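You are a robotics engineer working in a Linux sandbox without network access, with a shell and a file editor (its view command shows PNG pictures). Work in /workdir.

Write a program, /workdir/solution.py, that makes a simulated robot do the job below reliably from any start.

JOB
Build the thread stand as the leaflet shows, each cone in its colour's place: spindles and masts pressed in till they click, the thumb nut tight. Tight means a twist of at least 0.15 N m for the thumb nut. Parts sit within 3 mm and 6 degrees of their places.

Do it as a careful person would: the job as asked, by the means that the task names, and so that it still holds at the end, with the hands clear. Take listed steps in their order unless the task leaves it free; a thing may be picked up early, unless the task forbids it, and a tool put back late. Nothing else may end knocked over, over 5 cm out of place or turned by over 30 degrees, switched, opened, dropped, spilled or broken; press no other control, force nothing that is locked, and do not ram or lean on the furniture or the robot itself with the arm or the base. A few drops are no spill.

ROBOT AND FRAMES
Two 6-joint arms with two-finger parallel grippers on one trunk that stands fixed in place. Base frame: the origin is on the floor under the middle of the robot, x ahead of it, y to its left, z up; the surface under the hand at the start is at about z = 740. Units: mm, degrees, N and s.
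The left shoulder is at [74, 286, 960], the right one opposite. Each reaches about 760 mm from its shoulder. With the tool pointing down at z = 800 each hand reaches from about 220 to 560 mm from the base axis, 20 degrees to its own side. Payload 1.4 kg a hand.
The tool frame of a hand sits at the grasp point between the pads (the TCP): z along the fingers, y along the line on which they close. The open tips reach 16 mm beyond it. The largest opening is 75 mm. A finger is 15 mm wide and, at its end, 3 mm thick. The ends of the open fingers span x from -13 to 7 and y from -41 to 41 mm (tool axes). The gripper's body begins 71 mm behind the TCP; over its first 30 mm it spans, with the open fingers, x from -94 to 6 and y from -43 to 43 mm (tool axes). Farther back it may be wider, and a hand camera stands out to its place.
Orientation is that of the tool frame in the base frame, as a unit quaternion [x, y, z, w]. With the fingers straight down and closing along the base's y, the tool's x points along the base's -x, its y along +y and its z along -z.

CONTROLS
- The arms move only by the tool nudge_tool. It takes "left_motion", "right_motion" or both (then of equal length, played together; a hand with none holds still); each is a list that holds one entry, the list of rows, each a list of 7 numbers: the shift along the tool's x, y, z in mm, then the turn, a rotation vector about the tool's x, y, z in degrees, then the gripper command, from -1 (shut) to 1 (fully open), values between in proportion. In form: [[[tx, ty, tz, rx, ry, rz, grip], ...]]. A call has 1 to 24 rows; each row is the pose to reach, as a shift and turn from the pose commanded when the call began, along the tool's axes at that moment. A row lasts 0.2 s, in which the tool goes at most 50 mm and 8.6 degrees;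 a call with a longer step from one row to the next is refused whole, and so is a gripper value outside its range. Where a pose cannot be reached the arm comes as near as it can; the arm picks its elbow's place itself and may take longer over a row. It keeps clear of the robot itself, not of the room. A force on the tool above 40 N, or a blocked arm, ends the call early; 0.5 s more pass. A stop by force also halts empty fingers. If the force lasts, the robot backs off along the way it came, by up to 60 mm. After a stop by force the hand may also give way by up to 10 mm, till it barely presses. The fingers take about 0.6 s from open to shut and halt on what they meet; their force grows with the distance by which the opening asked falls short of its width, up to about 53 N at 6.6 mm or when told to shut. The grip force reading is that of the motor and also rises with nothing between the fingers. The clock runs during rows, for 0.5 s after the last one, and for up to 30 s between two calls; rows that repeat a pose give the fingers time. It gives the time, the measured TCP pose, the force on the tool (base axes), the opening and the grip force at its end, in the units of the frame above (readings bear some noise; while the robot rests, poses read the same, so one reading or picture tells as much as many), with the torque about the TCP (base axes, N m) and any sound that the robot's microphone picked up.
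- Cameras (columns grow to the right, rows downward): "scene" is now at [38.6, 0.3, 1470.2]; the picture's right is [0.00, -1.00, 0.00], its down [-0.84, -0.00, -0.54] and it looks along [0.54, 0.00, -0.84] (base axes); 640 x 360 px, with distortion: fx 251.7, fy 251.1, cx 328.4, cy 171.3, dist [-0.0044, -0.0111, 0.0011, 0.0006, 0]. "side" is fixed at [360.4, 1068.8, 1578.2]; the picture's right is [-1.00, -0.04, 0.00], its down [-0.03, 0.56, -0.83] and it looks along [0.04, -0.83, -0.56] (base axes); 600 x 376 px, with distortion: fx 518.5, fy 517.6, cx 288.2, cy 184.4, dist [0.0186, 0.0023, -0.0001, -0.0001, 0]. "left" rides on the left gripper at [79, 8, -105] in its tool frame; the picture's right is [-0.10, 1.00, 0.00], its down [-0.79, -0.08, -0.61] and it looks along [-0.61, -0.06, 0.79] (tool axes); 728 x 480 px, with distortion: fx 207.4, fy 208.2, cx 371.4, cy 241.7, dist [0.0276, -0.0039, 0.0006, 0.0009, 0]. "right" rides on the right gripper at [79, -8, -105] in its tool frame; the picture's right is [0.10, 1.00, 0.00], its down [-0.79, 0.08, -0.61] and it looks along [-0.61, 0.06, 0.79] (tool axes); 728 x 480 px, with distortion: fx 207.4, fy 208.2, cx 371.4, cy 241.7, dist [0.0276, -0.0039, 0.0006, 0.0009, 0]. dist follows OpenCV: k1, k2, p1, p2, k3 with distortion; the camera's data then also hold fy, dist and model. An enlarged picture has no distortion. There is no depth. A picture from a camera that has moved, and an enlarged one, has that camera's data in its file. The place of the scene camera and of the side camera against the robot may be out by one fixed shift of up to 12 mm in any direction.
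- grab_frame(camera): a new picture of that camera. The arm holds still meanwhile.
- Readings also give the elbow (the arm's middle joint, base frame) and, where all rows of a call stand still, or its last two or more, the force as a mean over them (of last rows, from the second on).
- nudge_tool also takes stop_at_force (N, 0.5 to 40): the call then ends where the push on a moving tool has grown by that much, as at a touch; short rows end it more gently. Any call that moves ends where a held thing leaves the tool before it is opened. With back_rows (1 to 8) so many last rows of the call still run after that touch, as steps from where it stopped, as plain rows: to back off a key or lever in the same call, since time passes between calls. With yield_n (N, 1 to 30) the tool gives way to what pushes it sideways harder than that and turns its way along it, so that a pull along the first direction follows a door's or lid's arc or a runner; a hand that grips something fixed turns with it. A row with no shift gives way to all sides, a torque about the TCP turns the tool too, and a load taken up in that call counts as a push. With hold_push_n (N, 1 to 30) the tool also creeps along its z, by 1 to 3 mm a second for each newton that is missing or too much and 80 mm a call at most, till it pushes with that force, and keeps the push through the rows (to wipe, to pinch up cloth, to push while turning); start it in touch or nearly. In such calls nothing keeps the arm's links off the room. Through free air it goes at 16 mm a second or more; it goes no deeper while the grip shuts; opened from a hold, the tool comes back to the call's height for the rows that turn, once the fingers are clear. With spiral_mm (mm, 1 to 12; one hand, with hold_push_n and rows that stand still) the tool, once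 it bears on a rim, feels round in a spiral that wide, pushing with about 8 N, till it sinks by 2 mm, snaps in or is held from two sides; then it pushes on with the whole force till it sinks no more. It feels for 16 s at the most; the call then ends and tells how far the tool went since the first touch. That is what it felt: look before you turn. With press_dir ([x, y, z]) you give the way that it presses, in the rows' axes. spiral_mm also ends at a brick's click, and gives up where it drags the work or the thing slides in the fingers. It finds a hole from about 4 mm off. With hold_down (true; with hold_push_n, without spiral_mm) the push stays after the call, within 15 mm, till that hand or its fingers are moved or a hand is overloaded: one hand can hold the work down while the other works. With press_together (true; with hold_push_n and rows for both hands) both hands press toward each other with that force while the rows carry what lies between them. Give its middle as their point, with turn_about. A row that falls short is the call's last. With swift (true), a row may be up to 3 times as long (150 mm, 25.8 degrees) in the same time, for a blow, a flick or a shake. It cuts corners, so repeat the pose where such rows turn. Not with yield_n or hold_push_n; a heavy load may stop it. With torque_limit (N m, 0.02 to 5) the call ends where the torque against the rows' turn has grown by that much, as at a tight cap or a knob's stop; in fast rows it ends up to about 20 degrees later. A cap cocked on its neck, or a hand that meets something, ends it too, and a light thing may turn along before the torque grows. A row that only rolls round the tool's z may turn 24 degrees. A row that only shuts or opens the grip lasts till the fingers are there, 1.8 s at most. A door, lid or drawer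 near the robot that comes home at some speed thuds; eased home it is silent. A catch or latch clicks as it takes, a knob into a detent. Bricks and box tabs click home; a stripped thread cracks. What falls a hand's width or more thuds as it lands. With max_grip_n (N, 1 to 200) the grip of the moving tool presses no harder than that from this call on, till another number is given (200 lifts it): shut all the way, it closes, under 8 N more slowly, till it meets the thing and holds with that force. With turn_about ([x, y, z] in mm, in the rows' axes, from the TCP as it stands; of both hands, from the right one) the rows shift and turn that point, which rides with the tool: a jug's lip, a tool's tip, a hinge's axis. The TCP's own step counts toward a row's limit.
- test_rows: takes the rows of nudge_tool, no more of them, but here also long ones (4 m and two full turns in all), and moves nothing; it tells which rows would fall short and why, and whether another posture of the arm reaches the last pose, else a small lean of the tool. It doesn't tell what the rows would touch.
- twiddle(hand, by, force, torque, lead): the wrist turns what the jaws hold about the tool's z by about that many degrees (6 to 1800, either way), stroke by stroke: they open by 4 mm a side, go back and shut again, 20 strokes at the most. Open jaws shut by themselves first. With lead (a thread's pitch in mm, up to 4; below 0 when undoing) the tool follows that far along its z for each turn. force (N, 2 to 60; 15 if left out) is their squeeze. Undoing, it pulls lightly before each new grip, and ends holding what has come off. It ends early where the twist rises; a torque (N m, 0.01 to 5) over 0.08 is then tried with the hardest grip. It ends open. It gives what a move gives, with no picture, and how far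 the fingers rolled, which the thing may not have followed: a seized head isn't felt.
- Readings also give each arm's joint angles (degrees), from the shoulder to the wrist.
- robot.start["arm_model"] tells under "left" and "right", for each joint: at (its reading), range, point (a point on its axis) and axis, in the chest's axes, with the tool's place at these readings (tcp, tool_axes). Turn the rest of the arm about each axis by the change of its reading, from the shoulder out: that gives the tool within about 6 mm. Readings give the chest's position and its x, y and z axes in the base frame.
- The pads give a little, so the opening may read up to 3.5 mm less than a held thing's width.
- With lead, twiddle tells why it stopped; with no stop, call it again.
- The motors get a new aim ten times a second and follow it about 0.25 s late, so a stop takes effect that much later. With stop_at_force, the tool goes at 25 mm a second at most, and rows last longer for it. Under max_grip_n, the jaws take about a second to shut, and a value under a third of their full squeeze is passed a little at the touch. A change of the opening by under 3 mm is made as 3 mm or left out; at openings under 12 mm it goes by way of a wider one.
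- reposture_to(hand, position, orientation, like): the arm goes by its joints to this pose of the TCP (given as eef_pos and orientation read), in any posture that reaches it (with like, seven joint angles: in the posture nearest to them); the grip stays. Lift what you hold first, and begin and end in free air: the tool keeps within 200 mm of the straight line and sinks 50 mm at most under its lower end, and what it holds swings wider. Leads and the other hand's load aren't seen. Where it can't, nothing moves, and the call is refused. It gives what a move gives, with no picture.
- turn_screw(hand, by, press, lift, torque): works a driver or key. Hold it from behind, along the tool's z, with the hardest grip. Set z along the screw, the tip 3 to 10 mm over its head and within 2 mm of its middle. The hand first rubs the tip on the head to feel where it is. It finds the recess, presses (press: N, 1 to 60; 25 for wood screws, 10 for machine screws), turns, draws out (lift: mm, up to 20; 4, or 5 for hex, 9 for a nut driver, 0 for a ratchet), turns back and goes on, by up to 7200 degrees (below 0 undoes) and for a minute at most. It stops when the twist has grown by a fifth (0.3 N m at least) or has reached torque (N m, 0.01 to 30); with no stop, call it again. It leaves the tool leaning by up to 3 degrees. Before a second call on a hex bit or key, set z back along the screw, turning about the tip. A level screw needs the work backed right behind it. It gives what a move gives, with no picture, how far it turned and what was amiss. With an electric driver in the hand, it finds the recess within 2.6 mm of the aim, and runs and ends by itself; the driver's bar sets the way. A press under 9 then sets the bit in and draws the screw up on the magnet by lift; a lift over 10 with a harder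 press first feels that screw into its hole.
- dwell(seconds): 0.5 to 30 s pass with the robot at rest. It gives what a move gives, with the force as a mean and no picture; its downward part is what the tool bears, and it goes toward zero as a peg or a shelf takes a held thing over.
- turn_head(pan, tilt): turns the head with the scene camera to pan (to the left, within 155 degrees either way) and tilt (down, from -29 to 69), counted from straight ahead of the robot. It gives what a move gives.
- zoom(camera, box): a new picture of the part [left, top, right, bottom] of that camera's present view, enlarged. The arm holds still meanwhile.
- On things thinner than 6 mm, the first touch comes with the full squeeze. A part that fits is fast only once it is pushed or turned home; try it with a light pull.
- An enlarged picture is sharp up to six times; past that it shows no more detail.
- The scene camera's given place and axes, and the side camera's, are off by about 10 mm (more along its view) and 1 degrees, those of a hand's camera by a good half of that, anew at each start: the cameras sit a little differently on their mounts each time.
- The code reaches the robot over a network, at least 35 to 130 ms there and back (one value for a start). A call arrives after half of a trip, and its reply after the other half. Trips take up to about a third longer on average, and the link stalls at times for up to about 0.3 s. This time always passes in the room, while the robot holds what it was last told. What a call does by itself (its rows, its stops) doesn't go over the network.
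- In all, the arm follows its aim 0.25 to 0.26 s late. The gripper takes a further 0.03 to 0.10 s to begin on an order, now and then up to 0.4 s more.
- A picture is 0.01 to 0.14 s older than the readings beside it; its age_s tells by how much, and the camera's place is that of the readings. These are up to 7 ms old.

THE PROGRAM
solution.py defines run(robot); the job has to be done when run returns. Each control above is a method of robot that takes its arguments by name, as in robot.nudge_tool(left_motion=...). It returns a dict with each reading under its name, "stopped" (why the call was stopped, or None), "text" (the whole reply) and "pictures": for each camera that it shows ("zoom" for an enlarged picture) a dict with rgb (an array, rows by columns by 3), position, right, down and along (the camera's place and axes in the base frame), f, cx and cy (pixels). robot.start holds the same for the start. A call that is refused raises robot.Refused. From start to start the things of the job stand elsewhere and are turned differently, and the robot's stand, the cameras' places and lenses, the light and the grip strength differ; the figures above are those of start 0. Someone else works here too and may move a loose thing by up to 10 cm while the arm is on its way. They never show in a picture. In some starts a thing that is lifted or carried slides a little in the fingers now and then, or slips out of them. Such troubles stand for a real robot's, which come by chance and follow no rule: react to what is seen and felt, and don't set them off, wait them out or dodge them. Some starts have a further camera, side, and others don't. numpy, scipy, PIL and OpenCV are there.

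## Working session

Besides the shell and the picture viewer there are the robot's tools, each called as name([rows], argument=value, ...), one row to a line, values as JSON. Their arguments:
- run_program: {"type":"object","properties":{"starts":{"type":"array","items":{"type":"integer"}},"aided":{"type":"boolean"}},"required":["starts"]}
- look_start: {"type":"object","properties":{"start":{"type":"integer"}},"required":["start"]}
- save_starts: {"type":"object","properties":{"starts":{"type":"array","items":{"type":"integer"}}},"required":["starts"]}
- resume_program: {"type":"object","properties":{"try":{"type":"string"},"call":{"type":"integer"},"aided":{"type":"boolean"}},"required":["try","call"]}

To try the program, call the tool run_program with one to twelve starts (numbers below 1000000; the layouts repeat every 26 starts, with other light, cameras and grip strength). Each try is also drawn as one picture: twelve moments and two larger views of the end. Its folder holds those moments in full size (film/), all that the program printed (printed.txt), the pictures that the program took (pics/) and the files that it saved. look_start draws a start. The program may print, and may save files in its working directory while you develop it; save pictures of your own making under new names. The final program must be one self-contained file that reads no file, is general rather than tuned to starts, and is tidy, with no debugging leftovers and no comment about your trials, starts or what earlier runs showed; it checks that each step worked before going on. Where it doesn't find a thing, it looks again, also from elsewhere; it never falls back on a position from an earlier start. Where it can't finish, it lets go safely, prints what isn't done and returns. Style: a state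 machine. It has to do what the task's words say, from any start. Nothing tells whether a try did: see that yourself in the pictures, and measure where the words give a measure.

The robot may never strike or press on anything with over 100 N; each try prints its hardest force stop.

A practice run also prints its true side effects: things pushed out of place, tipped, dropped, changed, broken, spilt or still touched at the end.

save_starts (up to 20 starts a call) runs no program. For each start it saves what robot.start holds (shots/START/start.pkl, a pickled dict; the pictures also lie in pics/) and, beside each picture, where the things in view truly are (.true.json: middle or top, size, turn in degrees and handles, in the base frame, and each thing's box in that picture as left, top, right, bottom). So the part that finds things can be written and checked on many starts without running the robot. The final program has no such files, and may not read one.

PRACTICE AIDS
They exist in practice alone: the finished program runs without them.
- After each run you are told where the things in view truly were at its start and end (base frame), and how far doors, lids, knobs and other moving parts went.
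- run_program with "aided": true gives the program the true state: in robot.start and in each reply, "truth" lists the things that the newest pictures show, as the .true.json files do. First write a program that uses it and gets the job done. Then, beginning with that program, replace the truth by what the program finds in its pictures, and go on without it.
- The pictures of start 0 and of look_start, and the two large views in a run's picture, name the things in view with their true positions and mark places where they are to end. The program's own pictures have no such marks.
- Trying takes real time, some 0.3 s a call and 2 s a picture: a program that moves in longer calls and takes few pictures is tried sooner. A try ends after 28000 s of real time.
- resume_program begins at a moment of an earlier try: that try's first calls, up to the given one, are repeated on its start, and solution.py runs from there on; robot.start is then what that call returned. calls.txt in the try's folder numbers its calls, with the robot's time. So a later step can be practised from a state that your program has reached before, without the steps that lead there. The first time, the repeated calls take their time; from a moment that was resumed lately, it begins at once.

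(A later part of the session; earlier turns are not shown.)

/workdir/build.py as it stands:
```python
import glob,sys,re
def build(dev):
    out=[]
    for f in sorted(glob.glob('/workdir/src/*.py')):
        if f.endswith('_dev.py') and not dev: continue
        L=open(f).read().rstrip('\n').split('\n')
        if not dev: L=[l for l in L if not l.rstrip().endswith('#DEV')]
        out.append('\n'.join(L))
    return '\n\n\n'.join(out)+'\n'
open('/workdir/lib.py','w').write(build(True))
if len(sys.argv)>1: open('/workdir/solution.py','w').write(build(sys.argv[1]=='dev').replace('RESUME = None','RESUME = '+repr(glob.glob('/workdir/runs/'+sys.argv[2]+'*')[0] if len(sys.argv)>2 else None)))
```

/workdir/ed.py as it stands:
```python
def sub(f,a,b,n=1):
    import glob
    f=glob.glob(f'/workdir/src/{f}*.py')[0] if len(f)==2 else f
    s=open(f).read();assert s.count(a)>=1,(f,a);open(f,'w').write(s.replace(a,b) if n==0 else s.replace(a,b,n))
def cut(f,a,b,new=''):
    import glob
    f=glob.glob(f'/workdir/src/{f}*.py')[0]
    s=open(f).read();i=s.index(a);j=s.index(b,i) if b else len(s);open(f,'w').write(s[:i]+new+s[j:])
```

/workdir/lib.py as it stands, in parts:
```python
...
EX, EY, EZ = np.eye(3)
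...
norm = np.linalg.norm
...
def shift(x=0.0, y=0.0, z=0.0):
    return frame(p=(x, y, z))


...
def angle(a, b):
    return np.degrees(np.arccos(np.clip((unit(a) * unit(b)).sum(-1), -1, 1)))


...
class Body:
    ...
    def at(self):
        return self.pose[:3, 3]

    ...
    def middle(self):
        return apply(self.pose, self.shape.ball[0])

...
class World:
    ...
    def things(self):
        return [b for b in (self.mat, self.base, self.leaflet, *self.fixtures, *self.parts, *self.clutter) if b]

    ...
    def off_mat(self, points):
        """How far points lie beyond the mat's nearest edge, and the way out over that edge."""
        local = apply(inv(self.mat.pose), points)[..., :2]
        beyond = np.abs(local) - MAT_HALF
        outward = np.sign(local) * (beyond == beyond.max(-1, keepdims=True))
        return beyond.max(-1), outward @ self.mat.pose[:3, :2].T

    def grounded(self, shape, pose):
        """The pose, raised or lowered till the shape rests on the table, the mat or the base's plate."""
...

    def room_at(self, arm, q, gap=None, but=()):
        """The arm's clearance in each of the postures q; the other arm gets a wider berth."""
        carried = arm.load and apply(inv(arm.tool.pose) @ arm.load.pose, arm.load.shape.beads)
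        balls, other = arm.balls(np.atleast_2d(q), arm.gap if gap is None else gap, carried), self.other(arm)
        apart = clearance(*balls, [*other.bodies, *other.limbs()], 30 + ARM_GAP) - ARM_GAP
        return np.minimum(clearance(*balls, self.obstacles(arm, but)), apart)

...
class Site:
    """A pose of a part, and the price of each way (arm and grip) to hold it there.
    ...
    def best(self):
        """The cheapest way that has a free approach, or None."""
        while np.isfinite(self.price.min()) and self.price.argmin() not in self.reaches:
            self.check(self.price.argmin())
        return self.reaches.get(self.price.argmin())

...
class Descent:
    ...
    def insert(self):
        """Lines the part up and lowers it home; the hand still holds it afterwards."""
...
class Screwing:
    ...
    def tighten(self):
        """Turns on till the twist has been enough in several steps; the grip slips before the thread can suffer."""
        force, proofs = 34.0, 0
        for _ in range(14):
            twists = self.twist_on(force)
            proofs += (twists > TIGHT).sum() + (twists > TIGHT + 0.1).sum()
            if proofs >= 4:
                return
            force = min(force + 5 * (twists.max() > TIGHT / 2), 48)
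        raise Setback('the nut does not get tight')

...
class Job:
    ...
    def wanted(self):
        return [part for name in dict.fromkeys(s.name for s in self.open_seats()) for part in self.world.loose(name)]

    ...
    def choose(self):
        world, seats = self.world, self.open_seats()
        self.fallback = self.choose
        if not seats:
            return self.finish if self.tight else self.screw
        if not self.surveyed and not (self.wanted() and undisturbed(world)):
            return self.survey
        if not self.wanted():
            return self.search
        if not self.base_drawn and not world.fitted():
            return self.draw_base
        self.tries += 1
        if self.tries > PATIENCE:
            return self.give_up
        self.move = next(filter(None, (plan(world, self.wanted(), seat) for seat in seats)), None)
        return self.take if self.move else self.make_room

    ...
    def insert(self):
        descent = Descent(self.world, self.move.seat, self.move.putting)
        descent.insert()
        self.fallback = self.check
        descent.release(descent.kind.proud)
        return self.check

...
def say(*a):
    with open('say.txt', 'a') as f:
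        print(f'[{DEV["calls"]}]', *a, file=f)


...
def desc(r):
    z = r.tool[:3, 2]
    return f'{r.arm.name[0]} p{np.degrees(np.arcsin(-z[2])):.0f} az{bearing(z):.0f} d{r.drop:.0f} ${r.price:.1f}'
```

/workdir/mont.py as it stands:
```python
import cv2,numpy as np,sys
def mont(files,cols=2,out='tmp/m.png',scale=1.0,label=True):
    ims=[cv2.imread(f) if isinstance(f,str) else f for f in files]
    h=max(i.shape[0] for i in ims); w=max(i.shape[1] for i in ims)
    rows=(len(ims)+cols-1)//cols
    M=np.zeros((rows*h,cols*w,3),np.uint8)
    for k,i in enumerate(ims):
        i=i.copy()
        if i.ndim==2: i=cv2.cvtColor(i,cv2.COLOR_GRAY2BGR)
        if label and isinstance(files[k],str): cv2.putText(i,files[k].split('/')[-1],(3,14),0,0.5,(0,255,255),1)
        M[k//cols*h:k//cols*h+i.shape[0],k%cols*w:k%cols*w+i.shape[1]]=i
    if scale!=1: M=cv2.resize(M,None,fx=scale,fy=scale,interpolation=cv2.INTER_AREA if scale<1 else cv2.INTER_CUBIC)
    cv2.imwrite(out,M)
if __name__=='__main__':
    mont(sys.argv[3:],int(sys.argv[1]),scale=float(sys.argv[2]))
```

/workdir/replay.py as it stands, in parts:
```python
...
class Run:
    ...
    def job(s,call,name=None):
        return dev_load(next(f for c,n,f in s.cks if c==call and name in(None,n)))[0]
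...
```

```bash
cd /workdir; f() { awk -F'[][]' -v a=$2 -v b=$3 '{n=$2+0; if (n>=a && n<=b) print}' runs/$1/say.txt | grep -v -E "TEXT nudge_tool stops so far: .$|\] fit|spot|gone|glance" | cut -c1-${W:-180}; }; f 031_start85 585 700; echo ...; f 031_start85 700 970 | grep -E "twists|nut height|screwing|TROUBLE|drag|STATE"
```

```text
[586] gap 23.8 miss [ 0.95  0.8   0.94  0.27 -0.2   0.37]
[587] STATE carry tries 1 t 1067.7
[588] measured nut [0.84, 0.84, 0.31, 0.27] 0
[588] in hand True [-0.33  0.66  1.31  0.32 -0.15  0.29] 23.8
[588] STATE insert tries 1 t 1067.7
[589] TEXT nudge_tool stopped in row 7 (right hand): the held thing left the tool; the commanded pose is now the measured one
[589] TROUBLE Setback('the right arm was stopped: stopped in row 7 (right hand): the held thing left the tool; the commanded pose is now the measured one')
[589] STATE recover tries 2 t 1070.8
[591] STATE survey tries 2 t 1073.7
[614] SURVEY base [544.71 -35.35 749.01] missing [] clutter 5
[614] STATE choose tries 2 t 1079.4
[614] STATE take tries 3 t 1079.4
[614] MOVE nut [ 500.61 -347.63  760.71] 90 r p83 az136 d0 $2.7 -> seat r p8 az28 d0 $2.2
[617] measured nut [0.69, 0.7] 0
[617] grip nut r p83 az136 d0 $2.7 shift [-0.77  1.72  2.04 -0.02 -0.12 -0.34]
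[622] gap 22.6 miss [ 0.04  0.23 -2.6   0.2   0.14 -0.21]
[623] STATE carry tries 3 t 1099.7
[624] measured nut [0.48, 0.5, 0.38, 0.22] 0
[624] in hand False [-0.1   0.1  -2.6   0.17  0.17 -0.  ] 22.6
[624] STATE insert tries 3 t 1099.7
[630] measured nut [0.47, 0.47, 0.22, 0.2] 0
[630] TROUBLE Setback('the nut cannot be made out in the hand')
[630] STATE recover tries 4 t 1115.5
[631] STATE carry tries 4 t 1118.4
[632] measured nut [0.54, 0.52, 0.43, 0.0] 0
[632] in hand True [ 0.66  0.32 -1.38 -0.08  1.01 -0.12] 22.6
[632] STATE insert tries 4 t 1118.4
[637] measured nut [0.39, 0.36, 0.11, 0.14] 0
[637] TROUBLE Setback('the nut cannot be made out in the hand')
[637] STATE recover tries 5 t 1128.8
[638] STATE carry tries 5 t 1131.5
[639] measured nut [0.52, 0.49, 0.5, 0.0] 0
[639] in hand True [ 1.18  0.72 -1.01  0.53  0.9  -0.07] 22.6
[639] STATE insert tries 5 t 1131.5
[644] measured nut [0.43, 0.47, 0.22, 0.17] 0
[644] TROUBLE Setback('the nut cannot be made out in the hand')
[644] STATE recover tries 6 t 1141.9
[645] STATE carry tries 6 t 1144.5
[646] measured nut [0.49, 0.48, 0.26, 0.38] 0
[646] in hand False [ 0.04 -0.08 -0.   -0.78 -0.42  0.06] 22.6
[646] STATE insert tries 6 t 1144.5
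[651] measured nut [0.57, 0.56, 0.23, 0.21] 0
[656] aligned 2 [-2.52 -1.88 -9.16  0.9  -0.3   0.18] [ 0.1   0.38 16.13  0.18 -0.21 29.89]
[658] glided [ 0.27  1.06 10.32 -0.04 -0.22 29.99]
[659] push 0.9 9.8 0.0 [ 0.72 -0.46 10.45  0.01 -0.11 30.01] [-1.2  0.5  0.7]
[660] push 1.5 10.4 2.0 [ 1.37  0.08  5.35 -0.08  0.67 30.23] [-0.5  0.1  0. ]
[663] STATE check tries 6 t 1180.3
[664] measured nut [0.76, 0.69] 0
[664] SEATED nut True [-0.61 -0.35  3.77] 0.4 yaw 30.4 1180.3 None
[664] STATE choose tries 0 t 1180.3
[664] STATE screw tries 0 t 1180.3
[665] screwing right 15 40.0 -30.0
[668] measured nut [0.87, 0.87] 0
[668] nut height True 4.47 [-0.58  0.17] 1192.4
[692] measured nut [1.0, 0.97] 0
[692] nut height True 3.21 [-0.41  0.45] 1240.8
...
[714] nut height True 2.34 [-0.4   0.47] 1286.0
[736] nut height True 1.64 [-0.39  0.48] 1331.2
[759] nut height False 0.87 [-0.39  0.48] 1378.2
[764] nut height True 2.32 [-0.26  0.2 ] 1386.6
[765] drag [ 0.    0.05  0.04 -0.01  0.06  0.05  0.04  0.06  0.02  0.06  0.05  0.04  0.05  0.    0.08  0.04  0.05  0.01  0.04  0.03]
[774] twists 34.0 [-0.02  0.04  0.01 -0.03 -0.02 -0.03] drag 0.04
[783] twists 34.0 [ 0.   -0.01  0.03 -0.05 -0.03  0.01] drag 0.04
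[792] twists 34.0 [0.01 0.05 0.07 0.02 0.   0.01] drag 0.04
[801] twists 34.0 [-0.06  0.02  0.04  0.01  0.   -0.01] drag 0.04
[810] twists 34.0 [ 0.01  0.   -0.03  0.01  0.   -0.02] drag 0.04
[819] twists 34.0 [0.02 0.03 0.   0.02 0.   0.02] drag 0.04
[828] twists 34.0 [-0.01  0.01 -0.01  0.06  0.03 -0.01] drag 0.04
[837] twists 34.0 [ 0.    0.01 -0.01  0.   -0.04  0.  ] drag 0.04
[847] twists 34.0 [ 0.02  0.02  0.01  0.02 -0.03 -0.01] drag 0.04
[856] twists 34.0 [ 0.03  0.01  0.06 -0.02  0.    0.03] drag 0.04
[865] twists 34.0 [ 0.05  0.04  0.   -0.01 -0.01  0.03] drag 0.04
[874] twists 34.0 [ 0.01 -0.02  0.    0.    0.05 -0.03] drag 0.04
[883] twists 34.0 [ 0.01 -0.01 -0.01  0.03  0.02  0.05] drag 0.04
[892] twists 34.0 [-0.01 -0.03  0.1   0.07  0.1   0.2 ] drag 0.04
[892] TROUBLE Setback('the nut does not get tight')
[892] STATE recover tries 1 t 1607.1
[895] STATE survey tries 1 t 1611.6
[916] STATE choose tries 1 t 1616.5
[916] STATE screw tries 1 t 1616.5
[916] screwing right 15 40.0 -30.0
[918] nut height True -0.65 [-0.06  0.24] 1626.5
[920] drag []
[929] twists 34.0 [-0.12  0.11  0.32  0.21  0.19  0.17] drag 0.06
[938] twists 39.0 [0.31 0.14 0.01 0.18 0.22 0.13] drag 0.06
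[946] twists 44.0 [0.3  0.15 0.02 0.09 0.29] drag 0.06
[949] STATE survey tries 1 t 1680.3
[970] STATE choose tries 1 t 1685.8
[970] STATE finish tries 1 t 1685.8
```

```bash
cd /workdir; cat > seg.sh <<'E'
#!/bin/bash
awk -F'[][]' -v a=$2 -v b=$3 '{n=$2+0; if (n>=a && n<=b) print}' runs/$1/say.txt | grep -v -E "TEXT [a-z_]* stops so far: .$|${X:-\] fit|spot|gone|glance}" | cut -c1-${W:-180}
E
chmod +x seg.sh; ./seg.sh 031_start71 186 300; ./seg.sh 031_start102 70 82
```

```text
[186] measured dish [0.87, 0.86] 0
[186] SEATED dish True [-0.05  0.85 -0.39] 0.1 yaw 2.1 335.3 T[550.0, 36.0, 774.0] y170.0 t0
[186] STATE choose tries 0 t 335.3
[187] STATE make_room tries 1 t 335.3
[187] rakes 7.999999999999999 30.0 -75.0 0.0 5.564400854901685 18.030327676765356
[190] measured dish [0.75, 0.74] 0
[190] rake [-49.82  -4.23   0.  ] [ 0.09 -0.53  0.84 -0.97  0.14  0.19 -0.22 -0.84 -0.5 ] [ 5.59 -0.15 -0.17]
[193] raked [ 0.04 -1.34 -1.22 -0.    0.47  0.27] [-1.8 -1.5  0.3]
[196] raked [ 2.02 -1.32  0.54 -0.14 -0.1   0.03] [ 2.1  0.6 -0.6]
[198] STATE survey tries 1 t 366.5
[219] SURVEY base [546.55 -30.37 749.  ] missing [] clutter 6
[219] STATE choose tries 1 t 370.9
[219] STATE make_room tries 2 t 370.9
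[219] rakes -8.0 40.0 30.0 0.0 17.902763510538495 18.59677959519838
[221] measured dish [0.86, 0.85] 0
[221] rake [-17.94  -1.51   0.  ] [-0.53  0.37  0.76  0.53  0.85 -0.04 -0.66  0.38 -0.64] [ 2.02 -3.08 -2.56]
[224] raked [-2.63 -0.4  -3.98 -0.02  0.75  0.12] [-0.3 -0.5  1.8]
[226] raked [ 2.08 -0.1   0.71  0.22 -0.48  0.14] [ 1.9  0.7 -0.8]
[228] STATE survey tries 2 t 397.2
[249] SURVEY base [546.55 -30.37 749.  ] missing [] clutter 6
[249] STATE choose tries 2 t 401.6
[249] STATE make_room tries 3 t 401.6
[249] TROUBLE Lost('the dish is out of reach')
[249] STATE recover tries 4 t 401.6
[251] STATE survey tries 4 t 407.6
[271] SURVEY base [546.55 -30.37 749.  ] missing [] clutter 6
[271] STATE choose tries 4 t 407.6
[271] STATE take tries 5 t 407.6
[271] MOVE dish [705.8  362.49 745.6 ] 1 l p39 az-20 d0 $3.3 -> seat l p37 az-9 d0 $4.1
[273] measured dish [0.81, 0.82] 0
[273] grip dish l p39 az-20 d0 $3.3 shift [ 8.31  1.23 -6.82 -0.44 -0.98 -0.4 ]
[273] TROUBLE Setback('the dish lies otherwise than planned for')
[273] STATE recover tries 6 t 415.9
[274] STATE choose tries 6 t 417.6
[275] STATE take tries 7 t 417.6
[275] MOVE dish [714.37 363.5  739.05] 0 l p45 az0 d0 $2.7 -> [427.48 125.55 749.  ] l p45 az-17 d0 $1.1
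[277] measured dish [0.82, 0.83] 0
[277] grip dish l p45 az0 d0 $2.7 shift [-0.48  2.   -0.1   0.14 -0.04  0.21]
[282] gap 55.4 miss [ 0.78 -1.29  2.52  0.01 -0.18 -0.06]
[283] STATE carry tries 7 t 438.6
[284] measured dish [0.84, 0.84, 0.31, 0.22] 0
[284] in hand True [-6.4  -0.05  2.92  0.1  -0.43  0.1 ] 55.4
[284] STATE stage tries 7 t 438.6
[288] measured dish [0.85, 0.85, 0.33, 0.25] 0
[290] push 0.8 -1.5 0.0 [ -0.14  -1.    -0.99   0.09   0.22 169.88] [-0.3  0.7  2.9]
[294] measured dish [0.83, 0.82] 0
[294] STATE choose tries 7 t 456.8
[295] STATE survey tries 7 t 456.8
[73] STATE check tries 1 t 129.1
[74] measured spindle [0.73, 0.84] 0
[74] SEATED spindle True [ 0.16 -0.35  0.37] 0.5 yaw 39.6 129.1 T[500.0, -100.0, 805.0] y-52.0 t0
[74] STATE choose tries 0 t 129.1
[75] STATE take tries 1 t 129.1
[75] MOVE spindle [ 374.67 -347.71  752.8 ] 0 r p50 az-20 d0 $1.4 -> seat r p50 az29 d0 $1.1
[75] TROUBLE Setback('no free way for the right arm')
[75] STATE recover tries 2 t 129.1
[76] STATE choose tries 2 t 139.2
[77] STATE take tries 3 t 139.2
[77] MOVE spindle [ 374.67 -347.71  752.8 ] 0 r p50 az-20 d0 $1.4 -> seat r p50 az29 d0 $1.1
[79] measured spindle [0.85, 0.85] 0
[79] grip spindle r p50 az-20 d0 $1.4 shift [-0.42  0.46  0.45 -0.25 -0.39  0.  ]
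```

```bash
cd /workdir; cat > tmp/f9.py <<'E'
import sys;sys.path.insert(0,'/workdir')
from replay import *
r=Run('031_start71')
for c in (219,249,274):
    j=r.job(c,'choose');w=j.world;d=j.wanted()[0]
    s=Site(w,d,d.pose);print(c,d.at,angle(d.axis,EZ),w.off_mat(d.at)[0],norm((d.at-w.arms[0].root)[:2]),np.isfinite(s.price).sum(),s.best() and desc(s.best()))
    for b in w.things():
        if b is not d and norm((b.middle-d.middle)[:2])<150: print('   ',b.kind,b.middle.round())
j=r.job(249,'choose');w=j.world;d=j.wanted()[0];at=d.at
for dx in range(-10,40,5):
    row=[]
    for dz in (-1,0,1):
        d.pose=shift(714+dx,363,740+dz);s=Site(w,d,d.pose);row.append(s.best() and desc(s.best()))
    print(dx,row)
E
python3 tmp/f9.py; ./seg.sh 031_start82 150 165;  ./seg.sh 031_start82 222 260
```

```text
219 [729.97 368.42 739.85] 0.19946640949670263 48.399037769260474 691.0986956500452 2 None
    holder [598. 329. 772.]
249 [714.06 363.83 737.3 ] 0.24214945054298717 32.389405303557794 675.2596743890408 4 None
    holder [598. 329. 772.]
274 [714.37 363.5  739.05] 0.12384532170892117 32.69702094433336 675.4832220648059 4 l p45 az0 d0 $2.7
    holder [598. 329. 772.]
-10 ['l p45 az0 d0 $1.3', 'l p45 az0 d0 $1.3', 'l p45 az0 d0 $1.3']
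-5 ['l p45 az0 d0 $1.5', 'l p45 az0 d0 $1.5', 'l p38 az-20 d0 $1.4']
0 ['l p45 az0 d0 $2.3', 'l p45 az0 d0 $2.4', 'l p38 az-20 d0 $1.5']
5 ['l p45 az0 d0 $3.7', 'l p45 az0 d0 $3.7', 'l p38 az-20 d0 $1.6']
10 ['l p45 az0 d0 $6.7', 'l p45 az0 d0 $6.8', 'l p38 az-20 d0 $1.9']
15 [None, None, 'l p38 az-20 d0 $3.7']
20 [None, None, 'l p38 az-20 d0 $5.6']
25 [None, None, None]
30 [None, None, None]
35 [None, None, None]
[156] SURVEY base [507.37 -42.54 749.  ] missing [] clutter 7
[156] STATE choose tries 0 t 201.1
[156] STATE make_room tries 1 t 201.1
[156] TROUBLE Lost('the spindle cannot be gripped where it seems to lie')
[156] STATE recover tries 2 t 201.1
[157] STATE survey tries 2 t 206.4
[222] STATE take tries 1 t 300.6
[222] MOVE dish [376.45  38.28 748.99] 0 r p45 az50 d0 $1.1 -> seat r p45 az22 d0 $1.1
[224] measured dish [0.81, 0.81] 0
[224] grip dish r p45 az50 d0 $1.1 shift [ 0.57  0.35 -0.03  0.12  0.03  0.2 ]
[226] gap 55.9 miss [ 0.23  2.1  -0.32 -0.01 -0.06  0.27]
[227] STATE carry tries 1 t 315.2
[228] measured dish [0.83, 0.84, 0.32, 0.12] 0
[228] in hand True [ 1.13  1.76 -0.03  0.05 -0.2  -0.04] 55.9
[228] STATE insert tries 1 t 315.2
[231] measured dish [0.87, 0.87, 0.33, 0.19] 0
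[232] aligned 1 [ 0.31  2.1  -7.88 -0.18  0.39 -0.21] [ -0.13   0.5   89.62   0.17  -0.24 -29.69]
[234] glided [  0.61  -0.48   2.56  -0.11  -0.24 -30.18]
[235] push 0.9 2.1 0.0 [ -0.37  -0.43   1.64  -0.28   0.06 -29.99] [-0.1 -0.6  1.4]
[236] push 1.5 1.6 2.0 [  1.33  -1.46   1.26  -0.27  -0.07 -29.77] [-4.9 -1.8  3.7]
[237] push 1.5 1.3 3.5 [  1.27  -1.3    1.54  -0.58   0.3  -29.85] [-3.7 -2.5  3.8]
[238] push 1.5 1.5 5.0 [  1.55  -0.78   1.07  -0.91   0.48 -29.85] [-2.5 -3.1  5.5]
[239] TROUBLE Setback('the dish does not go into its place')
[239] STATE recover tries 2 t 346.9
[241] STATE carry tries 2 t 352.0
[242] measured dish [0.85, 0.85, 0.31, 0.2] 0
[242] in hand True [ 1.82  1.03 -0.2   0.13 -0.96 -0.01] 55.5
[242] STATE insert tries 2 t 352.0
[244] measured dish [0.84, 0.85, 0.33, 0.19] 0
[245] aligned 1 [ 0.68 -5.79 -7.26 -0.14  0.12  0.09] [  0.45   0.41  89.27   0.09  -0.13 -28.8 ]
[247] glided [  0.02  -0.2    2.21  -0.01   0.34 -29.01]
[248] push 0.9 1.7 0.0 [ -0.31   0.09   1.82  -0.01   0.18 -28.91] [-1.3 -0.4  2. ]
[249] push 1.5 1.8 2.0 [  0.08  -0.46   1.69  -0.28   0.49 -28.73] [-2.8 -0.3  2.9]
[250] push 1.5 1.7 3.5 [  1.4   -0.87  -1.02  -0.52   0.52 -28.84] [-1.4 -0.6  1.7]
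[253] STATE check tries 2 t 376.6
[254] measured dish [0.83, 0.83] 0
[254] SEATED dish True [ 2.36  1.09 -0.51] 0.2 yaw -28.9 376.6 T[501.0, -50.0, 774.0] y-52.0 t0
[254] STATE choose tries 0 t 376.6
[255] STATE take tries 1 t 376.6
[255] MOVE dish [529.48 177.18 748.99] 0 l p45 az-10 d0 $1.1 -> seat l p45 az-38 d0 $1.0
[259] measured dish [0.75, 0.75] 0
[259] grip dish l p45 az-10 d0 $1.1 shift [-0.47  0.01 -0.02 -0.01 -0.16  0.18]
```

```bash
cd /workdir; python3 - <<'E'
from ed import *
sub('50','''    def room_at(self''','''    def surface(self, part):
        """Raises a resting part that was measured a little too deep in the ground."""
        pose = self.grounded(part.shape, part.pose)
        if 0 < pose[2, 3] - part.at[2] < 4.5:
            part.pose = pose

    def room_at(self''')
sub('70','''        self.move = next(filter(None''','''        for part in self.wanted():
            world.surface(part)
        self.move = next(filter(None''')
sub('65',"for _ in range(14):","for _ in range(24):")
E
python3 build.py dev; python3 -c "import solution"
```

```text
(no output)
```

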